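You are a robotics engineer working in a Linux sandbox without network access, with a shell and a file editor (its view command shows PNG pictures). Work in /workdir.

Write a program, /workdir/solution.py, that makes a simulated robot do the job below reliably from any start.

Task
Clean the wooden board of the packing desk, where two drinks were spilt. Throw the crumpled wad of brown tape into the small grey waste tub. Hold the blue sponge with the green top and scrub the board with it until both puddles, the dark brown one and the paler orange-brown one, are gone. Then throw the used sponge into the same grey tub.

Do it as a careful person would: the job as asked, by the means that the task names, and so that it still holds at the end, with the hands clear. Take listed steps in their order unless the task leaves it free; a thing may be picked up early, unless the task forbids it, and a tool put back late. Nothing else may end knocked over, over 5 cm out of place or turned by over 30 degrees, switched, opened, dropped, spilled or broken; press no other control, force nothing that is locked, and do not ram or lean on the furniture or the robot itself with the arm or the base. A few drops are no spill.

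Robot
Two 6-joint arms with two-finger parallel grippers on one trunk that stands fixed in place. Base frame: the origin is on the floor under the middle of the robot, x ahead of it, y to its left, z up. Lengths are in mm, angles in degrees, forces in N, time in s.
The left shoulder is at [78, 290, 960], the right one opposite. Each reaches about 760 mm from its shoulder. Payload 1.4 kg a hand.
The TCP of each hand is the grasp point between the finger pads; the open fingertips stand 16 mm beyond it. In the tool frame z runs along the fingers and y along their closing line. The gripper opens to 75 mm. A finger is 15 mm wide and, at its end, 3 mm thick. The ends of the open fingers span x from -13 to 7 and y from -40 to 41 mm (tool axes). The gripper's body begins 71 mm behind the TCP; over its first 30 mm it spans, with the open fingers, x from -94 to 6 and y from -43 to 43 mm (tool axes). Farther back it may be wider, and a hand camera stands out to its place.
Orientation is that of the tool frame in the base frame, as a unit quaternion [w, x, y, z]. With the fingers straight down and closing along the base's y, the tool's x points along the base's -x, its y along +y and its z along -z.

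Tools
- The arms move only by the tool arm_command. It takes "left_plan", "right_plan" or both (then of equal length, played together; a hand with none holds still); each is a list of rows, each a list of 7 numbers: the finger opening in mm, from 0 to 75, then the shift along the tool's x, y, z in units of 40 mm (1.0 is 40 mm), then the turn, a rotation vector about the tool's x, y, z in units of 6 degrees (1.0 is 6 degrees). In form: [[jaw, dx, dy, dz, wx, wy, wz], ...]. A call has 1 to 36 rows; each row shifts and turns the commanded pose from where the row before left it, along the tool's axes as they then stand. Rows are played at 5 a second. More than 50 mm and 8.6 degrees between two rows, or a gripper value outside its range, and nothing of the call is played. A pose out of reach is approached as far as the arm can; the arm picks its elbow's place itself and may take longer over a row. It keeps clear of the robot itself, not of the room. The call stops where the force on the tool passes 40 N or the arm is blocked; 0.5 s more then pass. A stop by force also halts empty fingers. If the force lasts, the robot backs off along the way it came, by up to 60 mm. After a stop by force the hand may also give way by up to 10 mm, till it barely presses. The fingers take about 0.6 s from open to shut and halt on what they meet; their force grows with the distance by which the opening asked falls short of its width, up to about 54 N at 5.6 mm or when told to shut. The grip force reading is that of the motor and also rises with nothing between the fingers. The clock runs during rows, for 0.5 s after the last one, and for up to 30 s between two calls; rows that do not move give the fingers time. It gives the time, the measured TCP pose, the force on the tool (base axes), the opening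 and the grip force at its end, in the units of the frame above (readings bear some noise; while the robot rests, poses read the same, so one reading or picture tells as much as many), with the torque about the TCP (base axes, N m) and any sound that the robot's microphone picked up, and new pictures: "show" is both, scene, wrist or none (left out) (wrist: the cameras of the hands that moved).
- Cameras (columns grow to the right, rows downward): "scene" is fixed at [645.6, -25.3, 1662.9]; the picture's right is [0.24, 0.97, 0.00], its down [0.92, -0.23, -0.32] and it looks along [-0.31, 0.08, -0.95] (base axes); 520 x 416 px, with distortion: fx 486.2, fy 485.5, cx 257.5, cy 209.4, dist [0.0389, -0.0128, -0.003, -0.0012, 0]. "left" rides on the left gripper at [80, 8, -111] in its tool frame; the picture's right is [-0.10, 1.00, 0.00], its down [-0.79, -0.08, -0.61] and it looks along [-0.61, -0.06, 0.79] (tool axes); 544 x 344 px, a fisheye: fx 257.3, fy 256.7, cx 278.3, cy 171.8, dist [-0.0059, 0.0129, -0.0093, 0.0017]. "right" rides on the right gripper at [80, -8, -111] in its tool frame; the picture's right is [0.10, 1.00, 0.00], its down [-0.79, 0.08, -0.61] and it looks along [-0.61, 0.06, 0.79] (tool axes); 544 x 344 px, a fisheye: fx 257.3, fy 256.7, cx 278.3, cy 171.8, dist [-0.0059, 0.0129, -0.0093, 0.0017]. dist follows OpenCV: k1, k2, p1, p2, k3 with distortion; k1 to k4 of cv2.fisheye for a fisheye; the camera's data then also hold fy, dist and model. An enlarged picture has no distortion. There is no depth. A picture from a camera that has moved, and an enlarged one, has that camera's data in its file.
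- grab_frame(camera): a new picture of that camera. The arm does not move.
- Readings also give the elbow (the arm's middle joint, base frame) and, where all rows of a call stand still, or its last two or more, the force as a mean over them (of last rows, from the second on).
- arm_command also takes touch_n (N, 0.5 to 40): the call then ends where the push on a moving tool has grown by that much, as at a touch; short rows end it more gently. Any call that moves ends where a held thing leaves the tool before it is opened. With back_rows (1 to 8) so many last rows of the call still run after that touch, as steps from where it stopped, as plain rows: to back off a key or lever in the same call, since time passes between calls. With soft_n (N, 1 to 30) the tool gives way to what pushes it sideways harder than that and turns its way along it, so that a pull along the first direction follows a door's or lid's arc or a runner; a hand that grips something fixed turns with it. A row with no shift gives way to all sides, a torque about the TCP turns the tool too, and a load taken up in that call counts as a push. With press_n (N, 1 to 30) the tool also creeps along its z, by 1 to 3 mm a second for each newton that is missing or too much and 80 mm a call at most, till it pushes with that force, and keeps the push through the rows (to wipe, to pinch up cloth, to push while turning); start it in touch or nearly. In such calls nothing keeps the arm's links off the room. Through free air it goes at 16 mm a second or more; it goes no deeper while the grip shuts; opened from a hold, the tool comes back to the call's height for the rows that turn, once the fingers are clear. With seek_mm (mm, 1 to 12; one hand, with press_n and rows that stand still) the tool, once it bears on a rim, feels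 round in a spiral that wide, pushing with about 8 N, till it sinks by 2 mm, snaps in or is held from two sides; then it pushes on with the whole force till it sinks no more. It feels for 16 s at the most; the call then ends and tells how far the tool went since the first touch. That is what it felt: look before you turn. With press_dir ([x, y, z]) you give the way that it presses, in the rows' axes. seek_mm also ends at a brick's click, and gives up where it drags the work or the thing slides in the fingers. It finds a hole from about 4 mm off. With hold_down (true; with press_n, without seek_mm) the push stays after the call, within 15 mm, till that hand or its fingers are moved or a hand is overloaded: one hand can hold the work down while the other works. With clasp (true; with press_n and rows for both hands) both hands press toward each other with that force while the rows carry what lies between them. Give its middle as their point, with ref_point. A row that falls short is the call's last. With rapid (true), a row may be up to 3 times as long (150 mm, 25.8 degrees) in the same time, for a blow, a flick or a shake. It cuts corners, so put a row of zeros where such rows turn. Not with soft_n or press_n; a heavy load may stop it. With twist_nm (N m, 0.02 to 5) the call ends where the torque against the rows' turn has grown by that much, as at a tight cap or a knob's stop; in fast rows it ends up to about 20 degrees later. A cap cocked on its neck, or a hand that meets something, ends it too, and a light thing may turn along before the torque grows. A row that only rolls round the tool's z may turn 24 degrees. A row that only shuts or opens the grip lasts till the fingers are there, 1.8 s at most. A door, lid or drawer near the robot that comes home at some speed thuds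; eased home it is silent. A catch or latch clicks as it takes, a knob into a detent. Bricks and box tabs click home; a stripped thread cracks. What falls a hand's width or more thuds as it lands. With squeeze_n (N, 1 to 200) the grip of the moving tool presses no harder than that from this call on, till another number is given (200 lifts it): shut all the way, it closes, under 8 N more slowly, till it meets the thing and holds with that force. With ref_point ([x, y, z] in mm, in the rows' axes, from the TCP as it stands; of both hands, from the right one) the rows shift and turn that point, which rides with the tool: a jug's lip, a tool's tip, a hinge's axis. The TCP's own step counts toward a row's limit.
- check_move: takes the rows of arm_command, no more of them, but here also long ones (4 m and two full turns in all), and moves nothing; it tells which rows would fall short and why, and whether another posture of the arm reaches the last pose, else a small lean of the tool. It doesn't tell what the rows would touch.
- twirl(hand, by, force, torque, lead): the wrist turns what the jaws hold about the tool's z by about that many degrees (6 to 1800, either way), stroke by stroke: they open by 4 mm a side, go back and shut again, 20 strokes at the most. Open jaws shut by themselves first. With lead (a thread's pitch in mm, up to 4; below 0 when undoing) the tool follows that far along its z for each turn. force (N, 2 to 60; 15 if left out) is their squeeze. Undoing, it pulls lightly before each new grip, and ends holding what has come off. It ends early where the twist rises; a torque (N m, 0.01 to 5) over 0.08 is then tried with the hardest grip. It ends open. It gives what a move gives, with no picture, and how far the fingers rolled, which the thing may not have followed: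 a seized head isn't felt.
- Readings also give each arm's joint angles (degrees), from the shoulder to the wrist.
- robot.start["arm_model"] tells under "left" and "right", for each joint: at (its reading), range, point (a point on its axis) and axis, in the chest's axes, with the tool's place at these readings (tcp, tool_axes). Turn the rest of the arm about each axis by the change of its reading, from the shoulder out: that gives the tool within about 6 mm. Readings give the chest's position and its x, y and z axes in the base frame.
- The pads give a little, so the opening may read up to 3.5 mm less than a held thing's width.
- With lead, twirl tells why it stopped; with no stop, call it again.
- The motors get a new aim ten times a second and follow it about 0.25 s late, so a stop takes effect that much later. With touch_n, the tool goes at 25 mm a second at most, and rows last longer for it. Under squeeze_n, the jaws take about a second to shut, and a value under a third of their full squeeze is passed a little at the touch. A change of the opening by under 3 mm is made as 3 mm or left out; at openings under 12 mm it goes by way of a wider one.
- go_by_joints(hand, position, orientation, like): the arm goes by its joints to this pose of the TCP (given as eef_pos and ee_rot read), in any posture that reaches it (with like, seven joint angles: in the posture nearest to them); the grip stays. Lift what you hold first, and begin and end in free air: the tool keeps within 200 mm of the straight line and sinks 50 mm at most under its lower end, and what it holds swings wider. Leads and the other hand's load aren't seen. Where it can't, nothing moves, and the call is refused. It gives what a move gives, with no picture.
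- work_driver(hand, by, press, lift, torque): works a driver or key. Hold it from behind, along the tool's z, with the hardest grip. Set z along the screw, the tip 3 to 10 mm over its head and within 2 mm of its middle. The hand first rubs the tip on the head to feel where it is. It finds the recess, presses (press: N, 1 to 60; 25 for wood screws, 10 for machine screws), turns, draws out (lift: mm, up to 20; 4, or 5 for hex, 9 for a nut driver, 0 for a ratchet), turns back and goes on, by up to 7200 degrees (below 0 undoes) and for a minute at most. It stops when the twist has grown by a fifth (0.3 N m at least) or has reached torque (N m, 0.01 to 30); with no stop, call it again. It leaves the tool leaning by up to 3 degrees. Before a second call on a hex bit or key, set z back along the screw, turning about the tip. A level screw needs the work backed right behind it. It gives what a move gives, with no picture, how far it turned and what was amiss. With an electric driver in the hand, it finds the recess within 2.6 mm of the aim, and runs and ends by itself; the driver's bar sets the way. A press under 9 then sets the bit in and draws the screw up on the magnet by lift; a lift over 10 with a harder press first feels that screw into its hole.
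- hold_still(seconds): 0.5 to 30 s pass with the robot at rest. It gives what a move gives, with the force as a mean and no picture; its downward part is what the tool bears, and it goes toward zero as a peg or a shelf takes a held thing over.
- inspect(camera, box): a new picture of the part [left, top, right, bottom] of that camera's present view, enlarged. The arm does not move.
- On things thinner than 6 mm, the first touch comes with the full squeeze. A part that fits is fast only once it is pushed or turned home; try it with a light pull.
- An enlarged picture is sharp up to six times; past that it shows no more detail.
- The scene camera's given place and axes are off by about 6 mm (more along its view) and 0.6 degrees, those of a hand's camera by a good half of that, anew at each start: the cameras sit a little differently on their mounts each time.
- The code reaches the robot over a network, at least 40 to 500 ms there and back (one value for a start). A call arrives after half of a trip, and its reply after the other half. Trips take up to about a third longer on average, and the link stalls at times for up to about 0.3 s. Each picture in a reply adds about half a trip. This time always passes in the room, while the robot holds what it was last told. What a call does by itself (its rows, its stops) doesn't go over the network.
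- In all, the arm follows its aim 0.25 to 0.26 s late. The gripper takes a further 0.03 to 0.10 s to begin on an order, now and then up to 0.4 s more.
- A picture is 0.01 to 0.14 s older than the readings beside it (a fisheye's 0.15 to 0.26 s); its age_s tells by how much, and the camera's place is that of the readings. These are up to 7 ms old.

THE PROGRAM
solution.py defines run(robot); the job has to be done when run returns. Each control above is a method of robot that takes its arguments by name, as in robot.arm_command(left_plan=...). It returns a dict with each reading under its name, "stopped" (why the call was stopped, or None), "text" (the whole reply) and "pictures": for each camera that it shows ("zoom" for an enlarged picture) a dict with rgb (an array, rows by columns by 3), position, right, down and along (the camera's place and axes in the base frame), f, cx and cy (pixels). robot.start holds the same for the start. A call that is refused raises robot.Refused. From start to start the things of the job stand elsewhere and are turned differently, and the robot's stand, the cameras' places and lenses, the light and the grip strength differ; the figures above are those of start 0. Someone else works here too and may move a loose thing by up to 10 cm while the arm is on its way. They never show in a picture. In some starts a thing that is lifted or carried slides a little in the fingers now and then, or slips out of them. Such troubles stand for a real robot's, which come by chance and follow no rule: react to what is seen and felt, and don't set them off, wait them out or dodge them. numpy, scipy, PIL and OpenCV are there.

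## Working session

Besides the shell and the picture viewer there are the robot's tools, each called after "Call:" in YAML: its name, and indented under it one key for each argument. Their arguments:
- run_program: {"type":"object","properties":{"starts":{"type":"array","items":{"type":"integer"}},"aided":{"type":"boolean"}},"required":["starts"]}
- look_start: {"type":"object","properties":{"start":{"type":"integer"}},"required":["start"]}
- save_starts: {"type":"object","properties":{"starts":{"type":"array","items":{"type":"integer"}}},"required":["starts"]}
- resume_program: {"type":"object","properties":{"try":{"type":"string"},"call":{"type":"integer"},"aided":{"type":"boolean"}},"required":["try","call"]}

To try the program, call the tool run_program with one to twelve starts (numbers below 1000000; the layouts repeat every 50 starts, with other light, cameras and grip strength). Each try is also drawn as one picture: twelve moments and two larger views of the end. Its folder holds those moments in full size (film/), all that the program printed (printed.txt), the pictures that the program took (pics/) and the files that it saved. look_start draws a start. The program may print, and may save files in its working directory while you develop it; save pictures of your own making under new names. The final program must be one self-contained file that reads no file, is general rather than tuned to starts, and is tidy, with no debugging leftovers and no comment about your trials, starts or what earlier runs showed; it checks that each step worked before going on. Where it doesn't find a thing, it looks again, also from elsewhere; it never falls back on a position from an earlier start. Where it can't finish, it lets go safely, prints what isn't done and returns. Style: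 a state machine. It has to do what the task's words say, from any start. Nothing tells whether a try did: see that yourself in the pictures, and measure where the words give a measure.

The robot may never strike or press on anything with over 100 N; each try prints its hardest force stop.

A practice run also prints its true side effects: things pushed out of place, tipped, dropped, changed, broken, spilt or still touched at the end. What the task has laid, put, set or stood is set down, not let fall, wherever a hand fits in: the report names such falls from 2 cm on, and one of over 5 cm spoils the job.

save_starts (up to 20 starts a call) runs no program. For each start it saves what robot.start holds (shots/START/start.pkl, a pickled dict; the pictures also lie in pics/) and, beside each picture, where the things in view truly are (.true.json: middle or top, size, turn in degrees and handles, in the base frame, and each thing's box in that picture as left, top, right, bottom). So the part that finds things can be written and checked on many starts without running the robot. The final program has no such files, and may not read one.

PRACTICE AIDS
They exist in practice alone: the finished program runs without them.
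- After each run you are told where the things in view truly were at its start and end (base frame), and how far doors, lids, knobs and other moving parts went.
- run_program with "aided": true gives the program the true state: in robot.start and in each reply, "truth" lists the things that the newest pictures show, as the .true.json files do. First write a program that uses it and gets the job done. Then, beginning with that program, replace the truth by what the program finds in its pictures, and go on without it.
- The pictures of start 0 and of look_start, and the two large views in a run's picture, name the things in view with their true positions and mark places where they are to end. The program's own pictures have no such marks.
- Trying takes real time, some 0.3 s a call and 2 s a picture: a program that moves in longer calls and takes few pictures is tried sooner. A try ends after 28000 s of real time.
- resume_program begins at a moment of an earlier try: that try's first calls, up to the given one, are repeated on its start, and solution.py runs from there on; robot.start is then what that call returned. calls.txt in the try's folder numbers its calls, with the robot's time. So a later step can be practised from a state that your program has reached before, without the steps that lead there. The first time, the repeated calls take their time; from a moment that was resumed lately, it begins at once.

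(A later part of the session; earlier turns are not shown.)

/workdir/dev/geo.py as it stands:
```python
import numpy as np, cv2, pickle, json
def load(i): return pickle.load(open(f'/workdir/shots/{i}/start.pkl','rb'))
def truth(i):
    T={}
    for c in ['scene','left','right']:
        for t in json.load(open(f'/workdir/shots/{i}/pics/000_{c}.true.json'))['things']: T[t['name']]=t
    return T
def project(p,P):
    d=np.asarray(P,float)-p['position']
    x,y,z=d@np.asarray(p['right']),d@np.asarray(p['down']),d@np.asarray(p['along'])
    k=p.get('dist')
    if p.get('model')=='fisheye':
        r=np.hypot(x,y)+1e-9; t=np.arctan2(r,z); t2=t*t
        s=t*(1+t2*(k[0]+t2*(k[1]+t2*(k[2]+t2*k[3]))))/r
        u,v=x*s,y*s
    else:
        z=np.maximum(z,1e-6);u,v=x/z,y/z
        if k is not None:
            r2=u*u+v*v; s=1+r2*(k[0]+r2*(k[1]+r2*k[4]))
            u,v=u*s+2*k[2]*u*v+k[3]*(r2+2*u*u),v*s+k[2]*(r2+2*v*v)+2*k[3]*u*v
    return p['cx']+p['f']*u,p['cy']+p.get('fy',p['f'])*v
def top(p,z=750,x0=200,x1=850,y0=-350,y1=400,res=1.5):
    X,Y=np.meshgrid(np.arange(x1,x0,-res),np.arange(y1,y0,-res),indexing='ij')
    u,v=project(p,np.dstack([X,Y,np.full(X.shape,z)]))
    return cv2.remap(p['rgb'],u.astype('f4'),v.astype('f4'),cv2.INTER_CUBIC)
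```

```bash
cd /workdir && cat src/3_arm.py src/4_plan.py
```

```text
# -------------------------------------------------------------------------------- arms

OPEN = 75.0
CAMERA_ON_TOOL = np.array([80.0, 0.0, -111.0])
WRIST_ON_TOOL = np.array([-44.0, 0.0, -190.0])
MAX_ROWS = 36
EMPTY_WIDTH = 6.0
NEAREST_X = (255.0, 200.0)      # for the TCP and the camera, to stay off the robot's stand


def gripper_points(opening):
    """Points on the outside of the tapered fingers, the body and the camera (tool frame)."""
    points = []
    for share in np.linspace(0, 1, 17):
        for x in np.linspace(7, -13 - 60 * share, 4):
            points += [(x, side * (opening / 2 + 3 + 21 * share), 16 - 80 * share) for side in (-1, 1)]
    points += [(x, y, -71) for x in (6, -44, -94) for y in (-52, 0, 52)]
    points += [CAMERA_ON_TOOL + (x, y, z) for x in (-13, 13) for y in (-22, 22) for z in (-13, 13)]
    return np.array(points, float)


def fingertips(opening):
    return np.array([(x, y, 16.0) for x in (-13, 7) for y in (-opening / 2, opening / 2)])


def finger_points(opening, side):
    """Corners of one finger (tool frame)."""
    corners = np.array([(7, 0, 16), (7, 3, 16), (-10, 0, 11), (7, 0, -64), (7, 24, -64), (-64, 0, -64)], float)
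    return (corners + [0, opening / 2, 0]) * [1, side, 1]


def tip_depth(pose, opening):
    """How far the lowest fingertip is below the grasp point."""
    return -float((fingertips(opening) @ pose.axes.T)[:, 2].min())


class Kinematics:
    """Tells which poses an arm reaches with its elbow bent and its joints off their ends."""
    JOINTS = [0, 1, 3, 4, 5, 6]

    def __init__(self, start, side):
        model = start["arm_model"][side]
        chest_axes, chest = np.array(start["chest axes"]).T, np.array(start["chest position"])
        self.rest = np.radians(model["at"])[self.JOINTS]
        self.limits = np.radians(np.array(model["range"])[self.JOINTS] + [4, -4])
        self.limits[2, 0] = np.radians(30)
        self.pivots = np.array(model["point"])[self.JOINTS] @ chest_axes.T + chest
        self.spins = np.array(model["axis"])[self.JOINTS] @ chest_axes.T
        self.spins /= np.linalg.norm(self.spins, axis=1)[:, None]
        self.tcp = chest_axes @ np.array(model["tcp"]) + chest
        self.tool = chest_axes @ np.array(model["tool_axes"]).T
        self.base = self.pivots[0, :2]

    def forward(self, joints):
        """TCP, tool axes, joint axes and joint places for rows of joint angles (radians)."""
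        turn, shift = np.tile(np.eye(3), (len(joints), 1, 1)), np.zeros((len(joints), 3))
        spins, pivots = [], []
        for spin, pivot, change in zip(self.spins, self.pivots, (joints - self.rest).T):
            spins.append(turn @ spin)
            pivots.append(turn @ pivot + shift)
            turn = turn @ Rotation.from_rotvec(np.outer(change, spin)).as_matrix()
            shift = pivots[-1] - turn @ pivot
        return turn @ self.tcp + shift, turn @ self.tool, np.stack(spins, 1), np.stack(pivots, 1)

    def reaches(self, poses):
        """For each pose, whether the arm can take it."""
        positions = np.array([pose.position for pose in poses])
        angles = np.array([(-pose.tilt, pose.roll, pose.heading) for pose in poses])
        axes = Rotation.from_euler("yxz", angles, degrees=True).as_matrix() @ FINGERS_DOWN
        radial = np.arctan2(*(positions[:, :2] - self.base).T[::-1])
        joints = np.tile(np.radians([0.0, 55, 60, 55, 90, 0]), (len(poses), 1))
        joints[:, 0] = radial * np.sign(self.spins[0, 2])
        joints[:, 5] = (np.radians(angles[:, 2]) - radial) * np.sign(self.spins[5, 2])
        for _ in range(25):
            joints = np.clip(joints, *self.limits.T)
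            tcp, tool, spins, pivots = self.forward(joints)
            twist = Rotation.from_matrix(axes @ tool.transpose(0, 2, 1)).as_rotvec()
            error = np.hstack([positions - tcp, 200 * twist])
            slopes = np.concatenate([np.cross(spins, tcp[:, None] - pivots), 200 * spins], axis=2)
            step = np.linalg.solve(slopes @ slopes.transpose(0, 2, 1) + 200 * np.eye(6),
                                   slopes @ error[..., None])[..., 0]
            joints = joints + step / np.maximum(1, np.abs(step).max(axis=1, keepdims=True) / 0.4)
        ahead = np.column_stack([positions[:, 0], (positions + axes @ CAMERA_ON_TOOL)[:, 0]])
        return (np.linalg.norm(error, axis=1) < 1.0) & (ahead > NEAREST_X).all(axis=1)

    def cheapest(self, options):
        """Of (cost, poses, plan) options, the cheapest plan whose poses are all in reach."""
        options = sorted(options, key=lambda option: option[0])
        for first in range(0, len(options), 150):
            batch = options[first:first + 150]
            reached = iter(self.reaches([pose for _, poses, _ in batch for pose in poses]))
            for _, poses, plan in batch:
                if all([next(reached) for _ in poses]):
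                    return plan
        return None


class CameraMount:
    """Learns how far a hand camera sits off its given place, from the open fingers' edges."""
    FINGER_EDGE = np.array([(-35, 0, -25), (-10, 0, 9), (6.5, 0, 14.5), (7, 2, 14.5),
                            (7, 6.5, -10), (7, 18, -40)])

    def __init__(self):
        steps = np.meshgrid(np.arange(-8, 8.1, 0.5), np.arange(-8, 8.1, 1), np.arange(-6, 6.1, 2))
        self.shifts = np.column_stack([step.ravel() for step in steps])    # right, down, along
        self.votes = -0.001 * (self.shifts ** 2).sum(axis=1)

    @staticmethod
    def _axes(picture):
        return np.array([picture["right"], picture["down"], picture["along"]])

    def learn(self, picture, pose, opening):
        light = cv2.GaussianBlur(np.log(picture["rgb"].sum(axis=2).astype("f4") + 30), (0, 0), 0.8)
        edge = np.vstack([np.linspace(a, b, 8, endpoint=False)
                          for a, b in zip(self.FINGER_EDGE, self.FINGER_EDGE[1:])])
        for side in (-1, 1):
            points = pose.carry((edge + [0, opening / 2, 0]) * [1, side, 1])
            cells = np.dstack(project(picture, points - (self.shifts @ self._axes(picture))[:, None]))
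            outward = side * np.gradient(cells, axis=1)[..., ::-1] * [1, -1]
            outward *= 1.5 / np.linalg.norm(outward, axis=2, keepdims=True)
            outside, inside = (cv2.remap(light, (cells + way * outward).astype("f4"), None, cv2.INTER_LINEAR)
                               for way in (1, -1))
            self.votes += np.clip(outside - inside, -0.1, 0.5).mean(axis=1)

    def corrected(self, picture):
        shift = self.shifts[np.argmax(self.votes)] @ self._axes(picture)
        return dict(picture, position=np.asarray(picture["position"]) + shift)


class Setback(Exception):
    """A step did not work out; the job goes back to looking at the desk."""


class Arm:
    """One arm, moved to poses in the base frame.

    Rows of arm_command are steps from the commanded pose, which the soft arm trails and
    which cannot be read; `aim` keeps track of it.
    """

    def __init__(self, robot, side):
        self.robot, self.side = robot, side
        self.model = Kinematics(robot.start, side)
        self._read(robot.start)
        self.aim = self.pose
        self.opening = OPEN
        self.load = None              # points round what the hand holds, in the tool frame
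        self.offset = np.zeros(3)     # from the scene camera's places to this arm's readings
        self.wood_colour = Map(robot.start["pictures"][side]).wood_colour
        self.mount = CameraMount()
        self.mount.learn(robot.start["pictures"][side], self.pose, self.width)

    def _read(self, reply):
        w, x, y, z = reply[f"{self.side}_ee_rot"]
        self.pose = Pose.of(reply[f"{self.side}_eef_pos"], Rotation.from_quat([x, y, z, w]).as_matrix())
        self.width = reply[f"{self.side}_grip_width"]
        self.force = np.array(reply[f"{self.side}_force"])  # dbg
        self.reply = reply

    def radial(self, xy):
        return bearing(xy - self.model.base)

    def distance(self, xy):
        return float(np.linalg.norm(xy - self.model.base))

    def outline(self):
        """Points whose hull holds the hand and the forearm."""
        joints = [self.pose.carry(WRIST_ON_TOOL), self.reply[f"{self.side}_elbow"]]
        cube = np.array(list(product((-45, 45), repeat=3)))
        return np.vstack([self.pose.carry(gripper_points(self.width)), *(cube + joint for joint in joints)])

    def _play(self, path, **options):
        """Play one row for each pose of the path."""
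        for first in range(0, len(path), MAX_ROWS):
            rows = []
            for pose in path[first:first + MAX_ROWS]:
                axes = self.aim.axes
                turn = Rotation.from_matrix(axes.T @ pose.axes).as_rotvec(degrees=True)
                shift = axes.T @ (pose.position - self.aim.position)
                rows.append([float(value) for value in (self.opening, *shift / 40, *turn / 6)])
                self.aim = pose
            self._read(self.robot.arm_command(**{f"{self.side}_plan": rows}, **options))
            if self.reply["stopped"]:
                self.aim = self.pose
                raise Setback(f"the {self.side} arm stopped: {self.reply['stopped']}")
            if self.load is not None and self.width < EMPTY_WIDTH:
                raise Setback(f"the {self.side} hand is empty")

    def _path(self, poses, step):
        path, last = [], self.aim
        for pose in poses:
            rows = max(np.linalg.norm(pose.position - last.position) / step,
                       np.abs(pose.angles - last.angles).sum() / 6, 1)
            rows = int(np.ceil(rows))
            path += [last.toward(pose, (row + 1) / rows) for row in range(rows)]
            last = pose
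        return path

    def slide(self, *poses, step=20):
        self._play(self._path(poses, step))

    def move(self, *poses, step=30):
        """A move that ends in free air, where the arm rests near its aim even if rows fell short."""
        self.slide(*poses, step=step)
        lag = np.array([9, 9, 16])
        self.aim = Pose(self.pose.position + np.clip(self.aim.position - self.pose.position, -lag, lag),
                        *(self.pose.angles + np.clip(self.aim.angles - self.pose.angles, -2.5, 2.5)))

    def approach(self, pose, step=12):
        """Go to a pose nearby, making up for the lag that the last reading showed."""
        lag = self.pose.position - self.aim.position
        self.move(pose.shifted(-lag * [0.6, 0.6, 1]), step=step)

    def centre_on(self, xy, tolerance=1.5):
        """Nudge the hand along its closing line until it is over this place."""
        across = at(unit(self.aim.heading + 90), 0)
        for _ in range(4):
            miss = (xy - self.pose.xy) @ across[:2]
            if abs(miss) < tolerance:
                return
            self.move(self.aim.shifted(0.8 * miss * across))

    def sink_to(self, z, step=8):
        """Sink through free air to this height."""
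        for _ in range(5):
            if self.pose.z - z < 1.0:
                return
            self.move(self.aim.at_height(z - max(0.0, self.pose.z - self.aim.z)), step=step)
        if self.pose.z - z > 4:
            raise Setback(f"something is under the {self.side} hand")

    def rise_to(self, z, step=15):
        if self.pose.z < z - 3:
            self.move(self.aim.at_height(z + 7), step=step)

    def touch_down(self, expected_z, give):
        """Sink until the hand or its load bears on the board and the arm has given way this much."""
        self.slide(self.aim.shifted(-max(12.0, self.pose.z - expected_z - 12) * UP), step=8)
        free_lag = min(self.pose.z - self.aim.z, 14.0)
        while (missing := give + free_lag - (self.pose.z - self.aim.z)) > 1:
            if self.pose.z < expected_z - 30:
                raise Setback(f"the {self.side} hand does not feel the board")
            self.slide(self.aim.shifted(-(missing + 2) * UP), step=8)
            self.robot.say("   td", self.pose.position, self.pose.z - self.aim.z, free_lag, self.force)  # dbg

    def holds(self):
        """Whether the load is still there once the fingers have had time to shut."""
        if self.load is not None:
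            self._read(self.robot.hold_still(seconds=1.5))
            if self.width < EMPTY_WIDTH:
                self.load = None
        return self.load is not None

    def set_jaws(self, opening, squeeze=200):
        self.opening, self.load = opening, None
        self._play([self.aim] * 2, squeeze_n=squeeze)

    def picture(self):
        self._play([self.aim], show="wrist")
        picture = self.reply["pictures"][self.side]
        if self.opening > 40 and self.width > 40:
            self.mount.learn(picture, self.pose, self.width)
        return dict(self.mount.corrected(picture), wood_colour=self.wood_colour)

    def look(self):
        picture = self.picture()
        parts = [finger_points(self.width, side) for side in (-1, 1)]
        parts += [] if self.load is None else [self.load]
        return CloseUp(picture, [self.pose.carry(part) for part in parts])


# ---------------------------------------------------------------------------- planning

TRAVEL_Z = 865.0            # at this height the hand and its load pass over the tub
TUB_WALL = 4.0
WAD_GRIP_HEIGHT = 3.0       # of the fingertips above the board
SPONGE_GRIP_HEIGHT = 12.0
SPONGE_GRIP_BACK = 6.0      # leaning fingers bear on the sponge ahead of the grasp point
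SCRUB_TILT = 45.0           # the lean that lets the right arm reach the far side of the board
SCRUB_LAG = 12.0            # by which the sponge trails its aim as it slides


def shortfall(value, wanted):
    return max(0.0, wanted - value)


def with_tips_at(pose, opening, z):
    return pose.at_height(z + tip_depth(pose, opening))


def crowding(points, obstacles, wanted=12.0):
    """By how much these points come nearer to the obstacles than is wanted."""
    return sum(shortfall(box.distance(points).min(), wanted) for box in obstacles)


def with_reserve(arm, pose, spare=10.0):
    """The pose, the one above it, and both a little farther out, to leave room to correct."""
    poses = [pose, pose.at_height(TRAVEL_Z)]
    return poses + [p.over(p.xy + spare * unit(arm.radial(p.xy))) for p in poses]


def width_across(wad, heading):
    along, across = unit(heading - wad.yaw)
    return float(np.hypot(wad.length * across, wad.width * along))


def plan_wad_grip(arm, wad, obstacles, shunned):
    """The best (cost, pose, opening) in which this arm takes the wad, or None.

    Headings near the shunned ones cost more.
    """
    options = []
    for turn, (room, aside) in product(range(-105, 106, 7), ((30, 0), (18, 0), (22, -6), (22, 6))):
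        heading = arm.radial(wad.xy) + turn
        skew = abs(wrap(heading - wad.yaw, 180))
        opening = min(OPEN, width_across(wad, heading) + room)
        hand = gripper_points(opening)
        base_cost = (min(skew ** 2 / 30, 60 + (90 - skew) ** 2 / 10) + abs(turn) / 12 + (30 - room)
                     + 2 * abs(aside) + 20 * sum(abs(wrap(heading - other)) < 30 for other in shunned))
        for tilt, roll, back in product((15, 25, 35, 45), (0, -10, 10), (0, 10) if skew > 70 else (0,)):
            xy = wad.xy + aside * unit(heading + 90) - back * unit(heading)
            pose = with_tips_at(Pose(at(xy, 0), heading, tilt, roll), opening, wad.foot + WAD_GRIP_HEIGHT)
            sight = np.linspace(at(wad.xy, wad.top), pose.carry(CAMERA_ON_TOOL) + 35 * UP, 12)
            cost = (base_cost + (tilt - 25) ** 2 / 25 + abs(roll) + back * (55 - tilt) / 12
                    + 5 * crowding(pose.carry(hand), obstacles) + 20 * crowding(sight, obstacles, 2))
            options.append((cost, with_reserve(arm, pose), (cost, pose, opening)))
    return arm.model.cheapest(options)


def plan_feel(arm, grip, view, obstacles):
    """A pose like the grip in which the shut fingers touch bare wood close by, or None."""
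    room = view.room()
    options = []
    for distance, angle in product((45, 60, 80, 110), range(0, 360, 20)):
        pose = with_tips_at(grip.over(grip.xy + distance * unit(angle)), 0, BOARD_Z)
        cost = (distance / 5 + 2 * shortfall(view.sample(room, pose.carry(fingertips(0))).min(), 20)
                + 3 * crowding(pose.carry(gripper_points(0)), obstacles, 15))
        options.append((cost, with_reserve(arm, pose), pose))
    return arm.model.cheapest(options)


def sponge_grip(sponge, heading, tilt, roll=0.0, back=SPONGE_GRIP_BACK):
    pose = Pose(at(sponge.xy - back * unit(heading), 0), heading, tilt, roll)
    return with_tips_at(pose, OPEN, sponge.foot + SPONGE_GRIP_HEIGHT)


def sponge_grips(arm, sponge, obstacles, tilts, rolls=(0,)):
    """(cost, pose) for ways to take the sponge across its width."""
    for half_turn, tilt, roll, back in product((0, 180), tilts, rolls, (0, 10, -10)):
        turn = wrap(sponge.yaw + half_turn - arm.radial(sponge.xy))
        pose = sponge_grip(sponge, arm.radial(sponge.xy) + turn, tilt, roll, SPONGE_GRIP_BACK + back)
        yield (abs(tilt - 25) / 3 + 2 * abs(roll) + abs(back) + abs(turn) / 12
               + 3 * crowding(pose.carry(gripper_points(OPEN)), obstacles)), pose


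def plan_handover(giver, taker, view, sponge, tub):
    """Poses in which the giver takes the sponge and sets it down to suit the taker, or None."""
    room = view.room(ignored=sponge)
    options = []
    for xy in view.xy[::8, ::8][room[::8, ::8] > 45]:
        if taker.distance(xy) < 620 and giver.distance(xy) < 520:
            for turn in (0, -15, -30):
                spot = replace(sponge, xy=xy, yaw=taker.radial(xy) + turn)
                grip = sponge_grip(spot, spot.yaw, SCRUB_TILT)
                cost = (3 * shortfall(view.sample(room, spot.surface()).min(), 35) + abs(turn) / 5
                        + np.linalg.norm(xy - sponge.xy) / 20
                        + 3 * crowding(grip.carry(gripper_points(OPEN)), [tub], 20))
                options.append((cost, with_reserve(taker, grip, 30), spot))
    spot = taker.model.cheapest(options)
    if not spot:
        return None
    options = []
    for cost, grip in sponge_grips(giver, sponge, [tub], (4, 12, 18, 25, 32, 40, 48), (0, -6, 6, -12, 12)):
        back = (sponge.xy - grip.xy) @ unit(grip.heading)
        for heading in (spot.yaw, spot.yaw - 180):
            put = sponge_grip(spot, heading, grip.tilt, grip.roll, back)
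            extra = (abs(heading - grip.heading) / 20 + abs(heading - giver.radial(spot.xy)) / 8
                     + 3 * crowding(put.carry(gripper_points(OPEN)), [tub]))
            options.append((cost + extra, with_reserve(giver, grip) + [put, put.shifted(40 * UP)], (grip, put)))
    return giver.model.cheapest(options)


def plan_drop(arm, tub, tilt):
    """The pose from which the arm's load falls most freely into the tub, or None."""
    mouth = replace(tub, length=tub.length - 2 * TUB_WALL, width=tub.width - 2 * TUB_WALL)
    hand = np.vstack([arm.load, fingertips(OPEN)])
    radial = arm.radial(tub.xy)
    options = []
    for turn, more_tilt, roll in product(range(-100, 101, 5), range(0, 41, 8), range(0, 49, 12)):
        if tilt + more_tilt > 62:
            continue
        pose = Pose(np.zeros(3), radial + turn, tilt + more_tilt, -np.sign(turn) * roll)
        height = tub.top + 12 - pose.carry(hand)[:, 2].min()
        points = pose.carry(arm.load)[:, :2]
        for short in (0, 7, 14):
            xy = tub.xy - short * unit(radial) - points.mean(axis=0)
            margin = -mouth.outline_distance(points + xy).max()
            cost = -min(margin, 20) + roll / 8 + more_tilt / 8 + short / 4 + abs(turn) / 40
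            drop = replace(pose, position=at(xy, height))
            options += [(cost, with_reserve(arm, drop, 20), drop), (cost + 8, [drop], drop)]
    return arm.model.cheapest(options)


def scrubbing_give(arm, xy):
    """How far the arm, which is softer farther out, gives way when it bears down with about 5 N."""
    return float(np.clip(15 * (arm.distance(xy) / 570) ** 2, 8, 18))


def scrubbing_aim(pose):
    """The aim that holds the hand in this pose once the arm has given way against the board."""
    return replace(pose, tilt=pose.tilt - 5).shifted(-at(17 * unit(pose.heading), 26))


def scrub_loop(stain, heading):
    """Places for the sponge's middle on a loop that takes it over all of a stain and a margin."""
    axes = np.array([unit(heading), unit(heading + 90)])
    local = stain @ axes.T
    low, high = local.min(axis=0), local.max(axis=0)
    half = np.maximum((high - low - [SPONGE.length, SPONGE.width]) / 2 + [30, 24], 18) + SCRUB_LAG
    circle = np.array([unit(angle) for angle in range(0, 360, 30)])
    return ((low + high) / 2 + half * np.sign(circle) * np.abs(circle) ** 0.7) @ axes


def plan_scrub(arm, stain, grip, tub, headings):
    """A loop of poses that scrubs the stain with the sponge as taken by this grip, or None.

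    Each pose is drawn toward the stain's middle as far as reach and the tub demand.
    """
    hand = np.vstack([arm.load, gripper_points(arm.width)])
    shares = np.linspace(1, -0.5, 10)
    options = []
    for heading in headings:
        pose = replace(grip.over((0, 0)), heading=heading)
        turn = heading - arm.radial(stain.mean(axis=0))
        lead = pose.carry(arm.load)[:, :2].mean(axis=0)
        places = scrub_loop(stain, pose.heading) - lead
        middle = places.mean(axis=0)
        poses = [pose.over(middle + share * (xy - middle)) for xy in places for share in shares]
        fine = arm.model.reaches([scrubbing_aim(p) for p in poses])
        fine = (fine & [not crowding(p.carry(hand), [tub], 2) for p in poses]).reshape(len(places), -1)
        loop = [poses[k * len(shares) + row.argmax()] for k, row in enumerate(fine) if row.any()]
        if len(loop) > 3:
            covers = [replace(SPONGE, xy=p.xy + lead, yaw=p.heading).outline_distance(stain) < -14 for p in loop]
            dwell = np.mean(covers, axis=0)
            options.append((5 * np.mean(dwell < 0.1) - np.percentile(dwell, 2) + abs(turn) / 100, loop))
    return min(options, key=lambda option: option[0])[1] if options else None
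```

```bash
cd /workdir && cat src/5_job.py src/9_debug.py dev/build.sh
```

```text
# ----------------------------------------------------------------------------- the job

PARKED = {"left": Pose(np.array([300.0, 390.0, 1030.0]), 20, 18),
          "right": Pose(np.array([270.0, -440.0, 1000.0]), -30, 12)}
# The left hand passes here so that it stays high until it is clear of the cartons.
LEFT_GATE = Pose(np.array([300.0, 160.0, 1020.0]), -25, 18)
LOOKOUTS = [("right", (380, 20)), ("right", (470, -130)), ("left", (340, 130)), ("left", (470, 90))]
SQUEEZE = 15
CARRY_HEIGHT = 30.0
SCRUB_ROUNDS = 4            # of three loops each
ATTEMPTS = {"survey": 25, "search": 7, "take_wad": 7, "bin_wad": 8, "take_sponge": 10, "pass_sponge": 6,
            "scrub": 14, "check_board": 6, "bin_sponge": 8, "recover": 16}


class Job:
    """The states are the methods named in ATTEMPTS; each returns the next, or None at the end."""

    def __init__(self, robot):
        self.robot = robot
        self.left, self.right = Arm(robot, "left"), Arm(robot, "right")
        self.arm = self.right           # the arm at work
        self.state = self.last_state = "survey"
        self.attempts = dict.fromkeys(ATTEMPTS, 0)
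        self.wood_colour = Map(robot.start["pictures"]["scene"]).wood_colour
        self.view = self.tub = self.sponge = self.wad = None
        self.puddles = []               # each as the points that it covered at first
        self.unscrubbed = None          # a close view of each puddle
        self.stains = None              # what is still to be scrubbed, once scrubbing has begun
        self.wad_grips = []             # (arm, pose) of each try to take the wad
        self.grip = self.green_top = None
        self.opening = OPEN             # with which the hand came down round its load
        self.wad_binned = self.board_clean = self.sponge_binned = False

    def run(self):
        while self.state and self.attempts[self.state] < ATTEMPTS[self.state]:
            self.note("STATE", self.state)
            self.attempts[self.state] += 1
            try:
                self.state = getattr(self, self.state)()
            except (Setback, self.robot.Refused) as setback:
                print(f"{self.state}: {setback}")
                self.note("SETBACK", setback)
                if self.state != "recover":
                    self.state, self.last_state = "recover", self.state
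        self.finish()

    # ---- looking

    def scene(self):
        picture = self.robot.grab_frame(camera="scene")["pictures"]["scene"]
        return Map(dict(picture, wood_colour=self.wood_colour))

    def scene_close(self, xy, reach):
        area = around(xy, reach)
        picture = self.robot.start["pictures"]["scene"]
        u, v = project(picture, [(x, y, BOARD_Z) for x in area[:2] for y in area[2:]])
        rows, columns = picture["rgb"].shape[:2]
        box = [int(np.clip(u.min(), 0, columns - 40)), int(np.clip(v.min(), 0, rows - 40)),
               int(np.clip(u.max() + 1, 40, columns)), int(np.clip(v.max() + 1, 40, rows))]
        picture = self.robot.inspect(camera="scene", box=box)["pictures"]["zoom"]
        return Map(dict(picture, wood_colour=self.wood_colour), area, 1.0)

    def take_in(self, view):
        """Add what a view shows to what is known."""
        self.tub = self.tub or view.find_tub()
        self.sponge = self.sponge or view.find_sponge()
        if not self.tub:
            return
        tub = view.silhouette(self.tub.surface())
        patches = [patch for patch in view.brown_patches()
                   if self.right.distance(patch.xy) < 730 and not view.sample(tub, patch.xy)]
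        self.wad = self.wad or view.wad_among(patches)
        for patch in patches:
            known = any(np.linalg.norm(patch.xy - puddle.mean(axis=0)) < 60 for puddle in self.puddles)
            if patch.area > 1700 and not known and self.stains is None:
                self.puddles.append(patch.points)

    def look_in_tub(self):
        if self.tub and (self.attempts["bin_wad"] or self.attempts["take_sponge"]):
            view = self.scene_close(self.tub.xy, 120)
            self.wad_binned |= not self.wad and view.shows_in_tub(self.tub, view.tape, 150)
            self.sponge_binned = view.shows_in_tub(self.tub, view.green | view.blue, 1800)
            self.note("in tub", self.wad_binned, self.sponge_binned)

    def obstacles(self):
        return [box for box in (self.tub, self.sponge) if box]

    def missing(self):
        found = {"the tub": self.tub, "the wad": self.wad or self.wad_binned,
                 "the sponge": self.sponge or self.sponge_binned, "a puddle": len(self.puddles) >= 2}
        return [name for name, thing in found.items() if not thing]

    def stand_aside(self, xy):
        """Hold the load over other parts of the board in turn, to give a view of this place."""
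        arm = self.arm
        places = [puddle.mean(axis=0) for puddle in self.puddles] + [self.grip.xy, self.tub.xy]
        for place in sorted(places, key=lambda place: -np.linalg.norm(place - xy)):
            pose = Pose(at(place, TRAVEL_Z), arm.radial(place), self.grip.tilt)
            if arm.model.reaches([pose])[0]:
                self.travel(arm, pose, step=20)
                yield

    def tub_stayed(self):
        """Check that the tub is where it was; if it is not, find it anew."""
        if not self.scene().tub_has_moved(self.tub, self.view, self.arm.outline()):
            return True
        self.note("TUB MOVED")
        for _ in self.stand_aside(self.tub.xy):
            view = self.scene()
            tub = view.find_tub()
            if tub:
                self.view, self.tub = view, tub
                return False
        raise Setback("the tub is out of sight")

    def locate_sponge(self):
        """Renew the arm's offset from where the scene camera sees the held sponge; gives the change."""
        arm = self.arm
        view = self.scene_close(arm.pose.xy - arm.offset[:2], 110)
        change = view.load_offset(view.green, arm.pose.carry(self.green_top) - arm.offset, arm.pose.heading)
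        self.note("load located", change, arm.offset)
        change = np.zeros(3) if change is None else at(change, 0)
        arm.offset = arm.offset + change
        return change

    # ---- moving

    def park(self, arm):
        home = PARKED[arm.side]
        if np.linalg.norm(arm.pose.position - home.position) > 25:
            arm.rise_to(TRAVEL_Z)
            arm.move(*([LEFT_GATE, home] if arm is self.left else [home]), step=45)

    def travel(self, arm, pose, step=35):
        """Go to above this pose, high enough to pass over the tub."""
        height = max(TRAVEL_Z + arm.offset[2], pose.z)
        arm.rise_to(height)
        gate = [LEFT_GATE] if arm is self.left and arm.pose.z > 1000 else []
        arm.move(*gate, pose.at_height(height), step=step)

    def carry(self, pose):
        """Take the load to above this pose, low over the board unless the tub is in the way."""
        arm = self.arm
        above = pose.shifted(CARRY_HEIGHT * UP)
        hand = np.vstack([arm.load, gripper_points(arm.width)])
        start = arm.aim.at_height(above.z)
        swept = np.vstack([start.toward(above, share).carry(hand) for share in np.linspace(0, 1, 30)])
        if crowding(swept, [self.tub.shifted(arm.offset)], 15):
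            self.travel(arm, pose, step=20)
        else:
            arm.rise_to(above.z)
        arm.move(above, step=18)

    def go_to_view(self, arm, grip, opening):
        """Go to where the hand camera sees the place of this grip."""
        self.arm = arm
        self.opening = arm.opening = opening
        back = 0.6 * (TRAVEL_Z - grip.z) * np.tan(np.radians(grip.tilt))
        above = grip.shifted(arm.offset).at_height(TRAVEL_Z)
        views = [above.over(above.xy - share * back * unit(grip.heading)) for share in (1, 0.5, 0)]
        self.travel(arm, views[np.argmax(arm.model.reaches(views))])

    def shut_on(self, name):
        arm = self.arm
        arm.set_jaws(0, SQUEEZE)
        self.note("gripped")
        if arm.width < EMPTY_WIDTH:
            raise Setback(f"the fingers missed {name}")
        self.grip = arm.pose

    def let_go(self, opening):
        """Open the hand and lift it slowly clear; True if the fingers then shut on nothing."""
        arm = self.arm
        arm.set_jaws(opening)
        arm.rise_to(arm.pose.z + 40, step=5)
        arm.set_jaws(0, SQUEEZE)
        self.note("let go")
        return arm.width < EMPTY_WIDTH

    def set_down(self):
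        """Put the load on the board.  The hand swerves as it starts to rise, so it opens just after."""
        for _ in range(3):
            self.arm.touch_down(self.grip.z + 10, 7)
            self.note("put")
            self.arm.rise_to(self.arm.pose.z + 4, step=5)
            if self.let_go(self.opening):
                return
        raise Setback("the load clings to a finger")

    def throw(self):
        """Let the load fall into the tub; False if the tub has moved meanwhile."""
        arm = self.arm
        drop = plan_drop(arm, self.tub.shifted(arm.offset), self.grip.tilt)
        if not drop:
            raise Setback("the tub is out of reach")
        self.note("drop", drop)
        self.travel(arm, drop, step=20)
        for _ in range(3):
            arm.approach(drop)
            if not self.tub_stayed():
                return False
            if self.green_top is not None:
                drop = drop.shifted(self.locate_sponge())
            if np.linalg.norm(drop.xy - arm.pose.xy) < 5:
                break
        self.note("release", drop)
        for _ in range(3):
            if self.let_go(OPEN):
                return True
            arm.approach(drop.shifted(15 * UP))
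        raise Setback("the load clings to a finger")

    # ---- states

    def survey(self):
        """With the hands out of the way, see where everything is and what is done."""
        self.park(self.left)
        self.park(self.right)
        view = self.scene()
        stayed = self.tub and not view.tub_has_moved(self.tub, self.view)
        self.tub = view.find_tub() or (self.tub if stayed else None)
        self.view, self.sponge, self.wad = view, None, None
        self.take_in(view)
        self.look_in_tub()
        self.note("survey", self.tub, self.sponge, self.wad, [p.mean(axis=0) for p in self.puddles])
        return "search" if self.missing() else self.next_step()

    def search(self):
        """Look again for what is missing: in enlarged pictures, then with the hand cameras."""
        for xy in product((370, 530, 690), (-200, 20, 240)):
            if self.missing():
                self.take_in(self.scene_close(np.array(xy), 170))
        for side, xy in LOOKOUTS:
            if self.missing():
                arm = self.arm = getattr(self, side)
                arm.move(Pose(at(xy, 1000), arm.radial(np.array(xy)), 22))
                self.take_in(Map(arm.picture()))
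                self.park(arm)
        self.look_in_tub()
        self.note("search", self.tub, self.sponge, self.wad, [p.mean(axis=0) for p in self.puddles])
        if self.missing():
            print("not in sight:", ", ".join(self.missing()))
        return self.next_step()

    def next_step(self):
        """The first step that is still to do and can be done with what is in sight."""
        if self.tub and self.wad and not self.wad_binned:
            return "take_wad"
        if self.tub and self.sponge and self.puddles and not self.sponge_binned:
            may_begin = not self.missing() or self.attempts["search"] > 1
            return "take_sponge" if may_begin else "survey"
        return "survey" if self.missing() else None

    def sight_wad(self, reach):
        """Renew the arm's offset from where its camera sees the wad."""
        arm = self.arm
        wad = arm.look().find_wad(self.wad.shifted(arm.offset), reach)
        self.note("wad seen", wad)
        if not wad or abs(wrap(wad.yaw - self.wad.yaw, 180)) > 25:
            raise Setback("the wad is not where it was")
        arm.offset = wad.middle - self.wad.middle

    def feel_board(self, grip):
        """Touch the board beside this grip with shut fingers, to learn at what height it reads."""
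        arm = self.arm
        feel = plan_feel(arm, grip, self.view, self.obstacles() + [self.wad])
        if not feel:
            raise Setback("there is no room beside the wad")
        arm.opening = 0
        self.travel(arm, feel.shifted(arm.offset))
        arm.move(feel.shifted(arm.offset + 30 * UP), step=15)
        arm.touch_down(feel.z + arm.offset[2], 6)
        self.note("felt", arm.pose.z - feel.z)
        if abs(arm.pose.z - feel.z) > 25:
            raise Setback("the fingers do not find the board beside the wad")
        arm.offset = at(arm.offset, arm.pose.z - feel.z)
        arm.rise_to(TRAVEL_Z)
        arm.opening = self.opening

    def choose_wad_grip(self):
        """The arm, pose and opening for the wad; ways already tried at this place are shunned."""
        plans = []
        for arm in (self.right, self.left):
            shunned = [grip.heading for other, grip in self.wad_grips
                       if other is arm and np.linalg.norm(grip.xy - self.wad.xy) < 25]
            plan = plan_wad_grip(arm, self.wad, self.obstacles(), shunned)
            if plan:
                plans.append((plan[0] + 8 * (arm is self.left), arm, *plan[1:]))
        if not plans:
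            raise Setback("the wad is out of reach")
        _, arm, grip, opening = min(plans, key=lambda plan: plan[0])
        self.wad_grips.append((arm, grip))
        return arm, grip, opening

    def take_wad(self):
        arm, grip, opening = self.choose_wad_grip()
        self.note("wad plan", grip, opening)
        self.go_to_view(arm, grip, opening)
        self.sight_wad(45)
        self.feel_board(grip)
        self.travel(arm, grip.shifted(arm.offset))
        for height in (62, 35):
            arm.approach(grip.shifted(arm.offset + height * UP))
            self.sight_wad(25)
        grip, wad = grip.shifted(arm.offset), self.wad.shifted(arm.offset)
        arm.approach(grip.shifted(25 * UP))
        arm.centre_on(grip.xy)
        arm.sink_to(grip.z)
        self.note("down", grip)
        arm.set_jaws(width_across(wad, grip.heading) + 9)
        arm.slide(arm.aim.shifted(-11 * UP), step=6)    # the fingertips must get under the wad's bulge
        self.note("pressed")
        arm.look()  # dbg
        self.shut_on("the wad")
        forward = unit(grip.heading)
        crosswise = arm.width > (WAD.length + WAD.width) / 2
        held = replace(wad, xy=arm.pose.xy + forward * ((wad.xy - arm.pose.xy) @ forward),
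                       yaw=grip.heading + 90 * crosswise)
        arm.load = arm.pose.in_tool(held.surface())
        self.green_top = None
        return "bin_wad"

    def bin_wad(self):
        return "survey" if self.throw() else "bin_wad"

    def sight_sponge(self, expected, grip, back, reach):
        """Look at the sponge; gives it and the grip on it, as they will read once the hand is down.

        The hand leans some degrees from its reading, so the sponge is seen to lean and seems
        to drift as the hand comes down.
        """
        view = self.arm.look()
        fit = view.find_sponge(expected, reach)
        self.note("sponge seen", view.fits)
        if not fit:
            raise Setback("the sponge is not where it was")
        drift = (self.arm.pose.z - fit.box.top) * fit.upright[:2]
        sponge = replace(fit.box, xy=fit.box.xy + drift)
        heading = grip.heading + wrap(sponge.yaw - grip.heading, 180)
        roll = -np.degrees(fit.upright[:2] @ unit(heading + 90))
        return sponge, sponge_grip(sponge, heading, grip.tilt, grip.roll + roll, back)

    def grip_sponge(self, arm, planned):
        back = (self.sponge.xy - planned.xy) @ unit(planned.heading)
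        self.go_to_view(arm, planned, OPEN)
        sponge, grip = self.sight_sponge(self.sponge.shifted(arm.offset), planned, back, 45)
        arm.move(grip.at_height(arm.aim.z), grip.shifted(32 * UP), step=15)
        sponge, grip = self.sight_sponge(sponge, planned, back, 20)
        arm.approach(grip.shifted(29 * UP))
        arm.centre_on(grip.xy)
        board = grip.z - SPONGE_GRIP_HEIGHT
        arm.touch_down(board, 6)
        self.note("felt", arm.pose.z - board, grip)
        if arm.pose.z - board > 16:
            raise Setback("a finger has come down on the sponge")
        sponge = sponge.shifted((arm.pose.z - board) * UP)
        height = arm.pose.z + SPONGE_GRIP_HEIGHT
        arm.rise_to(height + 11, step=6)        # the arm sinks to a height more exactly than it rises
        arm.sink_to(height)
        self.note("down")
        arm.look()  # dbg
        arm.offset = sponge.middle - self.sponge.middle
        self.shut_on("the sponge")
        arm.load = arm.pose.in_tool(sponge.surface())
        self.green_top = arm.pose.in_tool(green_layer_of(sponge).surface())

    def take_sponge(self):
        arm = self.right
        options = sponge_grips(arm, self.sponge, [self.tub], [SCRUB_TILT])
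        grip = arm.model.cheapest([(cost, with_reserve(arm, pose), pose) for cost, pose in options if cost < 40])
        if not grip:
            return "pass_sponge"
        if self.stains is None:
            self.unscrubbed = [self.scene_close(puddle.mean(axis=0), 110) for puddle in self.puddles]
        self.grip_sponge(arm, grip)
        if self.stains is None:
            self.stains = sorted(self.puddles, key=lambda puddle: arm.distance(puddle.mean(axis=0)))
        return "scrub" if self.stains else "check_board"

    def pass_sponge(self):
        """Lay the sponge where, and turn it so that, the right hand can take it for scrubbing."""
        for arm in (self.left, self.right):
            plan = plan_handover(arm, self.right, self.view, self.sponge, self.tub)
            if plan:
                grip, put = plan
                self.note("stage", grip, put)
                self.grip_sponge(arm, grip)
                self.carry(replace(put.shifted(arm.offset), roll=self.grip.roll))
                self.set_down()
                return "survey"
        raise Setback("the sponge is out of reach")

    def scrub(self):
        arm, stain = self.right, self.stains[0]
        headings = arm.radial(stain.mean(axis=0)) + np.array([0, -15, 15, -30, 30, -50, 50])
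        for _ in range(3):
            loop = plan_scrub(arm, stain + arm.offset[:2], self.grip, self.tub.shifted(arm.offset), headings)
            if not loop:
                raise Setback("a stain is out of reach")
            middle = loop[0].over(np.mean([pose.xy for pose in loop], axis=0))
            headings = [middle.heading]
            self.carry(scrubbing_aim(middle).at_height(middle.z))
            if not self.tub_stayed():
                return "scrub"
            if np.linalg.norm(self.locate_sponge()) < 5:
                break
        arm.touch_down(middle.z, scrubbing_give(arm, middle.xy))
        self.note("down", stain.mean(axis=0), middle, len(loop), np.ptp([p.xy for p in loop], axis=0))
        arm.look()  # dbg
        depth = arm.aim.z
        for count in range(SCRUB_ROUNDS):
            poses = [middle.toward(pose, size) for size in (1, 0.6, 1) for pose in loop[::(-1) ** count]]
            arm.slide(*(scrubbing_aim(pose).at_height(depth) for pose in poses + [middle]), step=22)
            self.note("rubbed", arm.pose.z - depth)
        arm.rise_to(arm.pose.z + CARRY_HEIGHT)
        self.stains.pop(0)
        return "scrub" if self.stains else "check_board"

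    def check_board(self):
        """Look closely at where the puddles were; whatever is left is scrubbed again."""
        stains = []
        for puddle, before in zip(self.puddles, self.unscrubbed):
            xy = puddle.mean(axis=0)
            residue = None
            for _ in self.stand_aside(xy):
                residue = self.scene_close(xy, 110).residue(puddle, before)
                if residue is not None:
                    break
            if residue is None:
                raise Setback("a puddle's place is out of sight")
            self.note("residue", xy, len(residue), residue.mean(axis=0) if len(residue) else "")
            if len(residue):
                stains.append(residue)
        self.board_clean = not stains and len(self.puddles) >= 2
        self.stains = stains if self.attempts["check_board"] < 4 else []
        return "scrub" if self.stains else "bin_sponge"

    def bin_sponge(self):
        return "survey" if self.throw() else "bin_sponge"

    def recover(self):
        """After a setback: go on with the load if it is still held, or else start from a fresh look."""
        arm = self.arm
        if not arm.holds():
            self.let_go(self.opening)
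            return "survey"
        if self.last_state == "pass_sponge":
            self.set_down()
            return "survey"
        arm.rise_to(TRAVEL_Z + arm.offset[2])
        return self.last_state

    def finish(self):
        """Leave the hands empty and clear, and tell what is not done."""
        try:
            if self.arm.holds():
                self.carry(self.grip)
                self.set_down()
            self.park(self.left)
            self.park(self.right)
        except (Setback, self.robot.Refused) as setback:
            print(f"finish: {setback}")
        for puddle, b in zip(self.puddles, self.unscrubbed or []): self.note("end", len(self.scene_close(puddle.mean(axis=0), 110).residue(puddle, b)))  # dbg
        steps = {"the wad is not in the tub": self.wad_binned, "the board is not clean": self.board_clean,
                 "the sponge is not in the tub": self.sponge_binned}
        undone = [text for text, done in steps.items() if not done]
        print("Not done: " + "; ".join(undone) if undone else "Done.")


def run(robot):
    Job(robot).run()


# ---- development wrapper
np.set_printoptions(precision=1, suppress=True, linewidth=250)
class Spy:
    def __init__(s, r):
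        s.r = r; s.start = r.start; s.Refused = r.Refused; s.truth = {}; s.t = 0; s.p = 0; s.n = 0; s.side = 'right'; s.see(r.start); s.out = open('log.txt', 'w')
    def say(s, *a): print(*map(_fmt, a), file=s.out, flush=True)
    def see(s, rep):
        for t in rep.get('truth') or []: s.truth[t['name']] = t
        s.t = rep.get('time_s', s.t)
    def __getattr__(s, name):
        f = getattr(s.r, name)
        def g(**kw):
            rep = f(**kw); s.see(rep); s.n += 1; s.p += len(rep.get('pictures') or {})
            if name == 'arm_command':
                s.side = 'left' if 'left_plan' in kw else 'right'
                if rep['stopped']: print('  !!', s.n, rep['stopped'][:200], file=s.out)
                for l in rep['text'].split('\n'):
                    if 'reach' in l or 'sound' in l or 'heard' in l or 'thud' in l or 'microphone' in l: print('  !!', s.n, l[:200], file=s.out)
            return rep
        return g
def _fmt(a):
    if isinstance(a, Box): return f'Box({a.xy} yaw {wrap(a.yaw,180):.0f} foot {a.foot:.1f})'
    if isinstance(a, Pose): return f'Pose({a.position} {a.angles})'
    if isinstance(a, list): return '<'+' '.join(map(_fmt,a))+'>'
    if isinstance(a, Fit): return f'{_fmt(a.box)} m{a.misfit:.2f} l{a.lean:.1f}'
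    if isinstance(a, (float, np.floating)): return f'{a:.2f}'
    return str(a)
def _note(self, *args):
    s = self.robot; arm = getattr(self, s.side); o = ''
    if s.truth and args[0] != 'STATE':
        for n in ('tape wad', 'sponge', 'desk waste tub'):
            t = s.truth.get(n)
            if t and (np.linalg.norm(np.array(t['centre'][:2]) - arm.pose.xy) < 60 or args[0] == 'end'): o += f" T:{n.split()[-1]}{np.array(t['centre'])}"
    print(f'#{s.n} t{s.t:.0f} p{s.p}', *map(_fmt, args), '' if args[0] == 'STATE' else f'|{s.side[0]} {arm.pose.position} {arm.pose.angles} w{arm.width} F{arm.force}' + o, file=s.out, flush=True)
Job.note = _note
def run(robot):
    Job(Spy(robot)).run()
cd /workdir/src
if [ "$1" = final ]; then
  cat 1_head.py 2_vision.py 3_arm.py 4_plan.py 5_job.py | grep -v -e '# dbg$' -e '^ *self\.note(' > ../solution.py
else
  cat 1_head.py 2_vision.py 3_arm.py 4_plan.py 5_job.py 9_debug.py > ../solution.py
fi
python3 -m py_compile ../solution.py
```

```bash
cd /workdir && cat dev/t1.py dev/u.py dev/s.py dev/pp.py; ls shots | wc -l; ls runs | tail -30
```

```text
from geo import load,truth
exec(open('/workdir/dev/u.py').read())
np.set_printoptions(precision=0,suppress=True)
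class Rb: pass
def tb(i):
    T=truth(i);c=np.array(T['sponge']['corners']);e=max(c[1]-c[0],c[2]-c[1],key=lambda e:np.linalg.norm(e[:2]))
    return (replace(WAD,xy=np.array(T['tape wad']['centre'][:2]),yaw=T['tape wad']['yaw']),
     replace(TUB,xy=np.array(T['desk waste tub']['centre'][:2]),yaw=T['desk waste tub']['yaw']+90),
     replace(SPONGE,xy=np.array(T['sponge']['centre'][:2]),yaw=bearing(e)))
def d(a,b): return f'{a.xy-b.xy} {wrap(a.yaw-b.yaw,180):.0f}' if a else 'NONE'
if __name__=='__main__':
  for i in range(40):
    t0=time.time()
    v=Map(load(i)['pictures']['scene']);wad,tub,sp=tb(i)
    ps=v.brown_patches(); w=v.wad_among(ps)
    o=f'{i} tub {d(v.find_tub(),tub)} sp {d(v.find_sponge(),sp)} wad {d(w,wad)}'
    for p in ps:
        r=np.linalg.norm(p.points-[60,-300],axis=1)
        if p.area>1700 or np.linalg.norm(p.xy-wad.xy)>35: o+=f' | r{r.mean():.0f}/{r.max():.0f} a{p.area:.0f} s{p.strength:.2f} t{tub.outline_distance(p.points).min():.0f}'
    print(o)
import sys,time,json,glob,os
from PIL import Image
exec(''.join(open('/workdir/src/'+f).read() for f in ['1_head.py','2_vision.py','3_arm.py','4_plan.py','5_job.py']))
np.set_printoptions(precision=2,suppress=True,linewidth=200)
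def pic(f):
    f=f[:-4] if f.endswith('.png') else f
    p=json.load(open(f+'.json'));p={k:(np.array(v) if isinstance(v,list) else v) for k,v in p.items()}
    p['rgb']=np.array(Image.open(f+'.png').convert('RGB'));return p
def tcp_of(p,side):
    s=1 if side=='left' else -1
    C=np.array([[-0.1*s,1,0],[-0.79,-0.08*s,-0.61],[-0.61,-0.06*s,0.79]]).T
    R=np.array([p['right'],p['down'],p['along']]).T@np.linalg.inv(C)
    return p['position']-R@[80,8*s,-111]
def show(ims,n,out='/workdir/view/a.png'):
    H=max(i.shape[0] for i in ims);W=max(i.shape[1] for i in ims);o=[]
    for i in ims:
        if i.ndim==2: i=np.dstack([i]*3)
        c=np.zeros((H+2,W+2,3),'u1');c[:i.shape[0],:i.shape[1]]=i.clip(0,255);o.append(c)
    while len(o)%n:o.append(o[0]*0)
    Image.fromarray(np.vstack([np.hstack(o[k:k+n]) for k in range(0,len(o),n)])).save(out)
def outline(im,m,c):
    cv2.drawContours(im,cv2.findContours(m.astype('u1'),cv2.RETR_LIST,cv2.CHAIN_APPROX_NONE)[0],-1,c,1)
def u8(v): return v.rgb.clip(0,255).astype('u1').copy()
def pose_of(p,side):
    s=1 if side=='left' else -1
    C=np.array([[-0.1*s,1,0],[-0.79,-0.08*s,-0.61],[-0.61,-0.06*s,0.79]]).T
    R=np.array([p['right'],p['down'],p['along']]).T@np.linalg.inv(C)
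    U,_,V=np.linalg.svd(R);R=U@V
    return Pose.of(p['position']-R@[80.3,8.3*s,-110.4],R)
def closeup(f,width):
    p=pic(f);ps=pose_of(p,'left' if 'left' in f else 'right')
    v=CloseUp(p,[ps.carry(finger_points(width,s)) for s in(-1,1)]);v.pose=ps;return v
def draw(v,*boxes):
    im=(255*(v.rgb.clip(0,255)/255)**.7).astype('u1').copy()
    if hasattr(v,'hidden'): outline(im,v.hidden,(0,255,255))
    for box in boxes:
      if box:
        for r in v.cells_of(box.surface()): cv2.circle(im,(int(round(r[1])),int(round(r[0]))),1,(255,0,0),-1)
    return im
def fs(fits): return ' '.join(f'[{x.box.xy} y{wrap(x.box.yaw,180):.1f} f{x.box.foot:.1f} m{x.misfit:.2f} l{x.lean:.1f}]' for x in fits if x)
import sys,glob,re,os
ds=sorted(glob.glob('/workdir/runs/*'))
ds=ds[-int(sys.argv[1]):] if len(sys.argv)==2 else [d for d in ds if int(sys.argv[1])<=int(os.path.basename(d)[:3])<=int(sys.argv[2])]
short={'survey':'S','search':'SEARCH','take_wad':'tw','bin_wad':'bw','take_sponge':'ts','pass_sponge':'ps','scrub':'sc','check_board':'ck','bin_sponge':'bs','recover':'REC'}
for d in ds:
    if not os.path.exists(d+'/log.txt'): print(d,'no log'); continue
    L=open(d+'/log.txt').read().split('\n'); o=[];x=[]
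    for l in L:
        m=re.search(r'STATE (\w+)',l)
        if m: o.append(short.get(m[1],m[1]))
        if 'SETBACK' in l or 'MOVED' in l or ('!!' in l and 'thud' not in l): x.append(l.split('|')[0][:170])
        m=re.search(r'gripped.* w([\d.]+)',l)
        if m: o.append(f'w{float(m[1]):.0f}')
        m=re.search(r'residue \[.*?\] (\d+)',l)
        if m: o.append(f'r{m[1]}')
        if 'load located None' in l: o.append('?')
        m=re.search(r'p\d+ end (\d+)',l)
        if m: o.append(f'e{m[1]}')
    print(os.path.basename(d),' '.join(o))
    for l in x[:8]: print('      ',l)
    if len(x)>8: print('       ...',len(x))
import sys,glob
d=sys.argv[1]
fs=sorted(f for f in glob.glob(d+'/pics/*.png') if not f.split('/')[-1].startswith('000'))
print(' '.join(fs[int(k)-1] for k in sys.argv[2:]))
40
016_start4
017_start4
018_start0
018_start1
018_start2
018_start21
018_start24
018_start3
018_start5
018_start6
019_start5
020_start5
021_start5
022_start0
022_start21
022_start22
022_start24
022_start3
022_start6
023_start22
024_start0
025_start22
026_start0
026_start17
026_start21
026_start22
026_start25
026_start31
026_start37
026_start8
```

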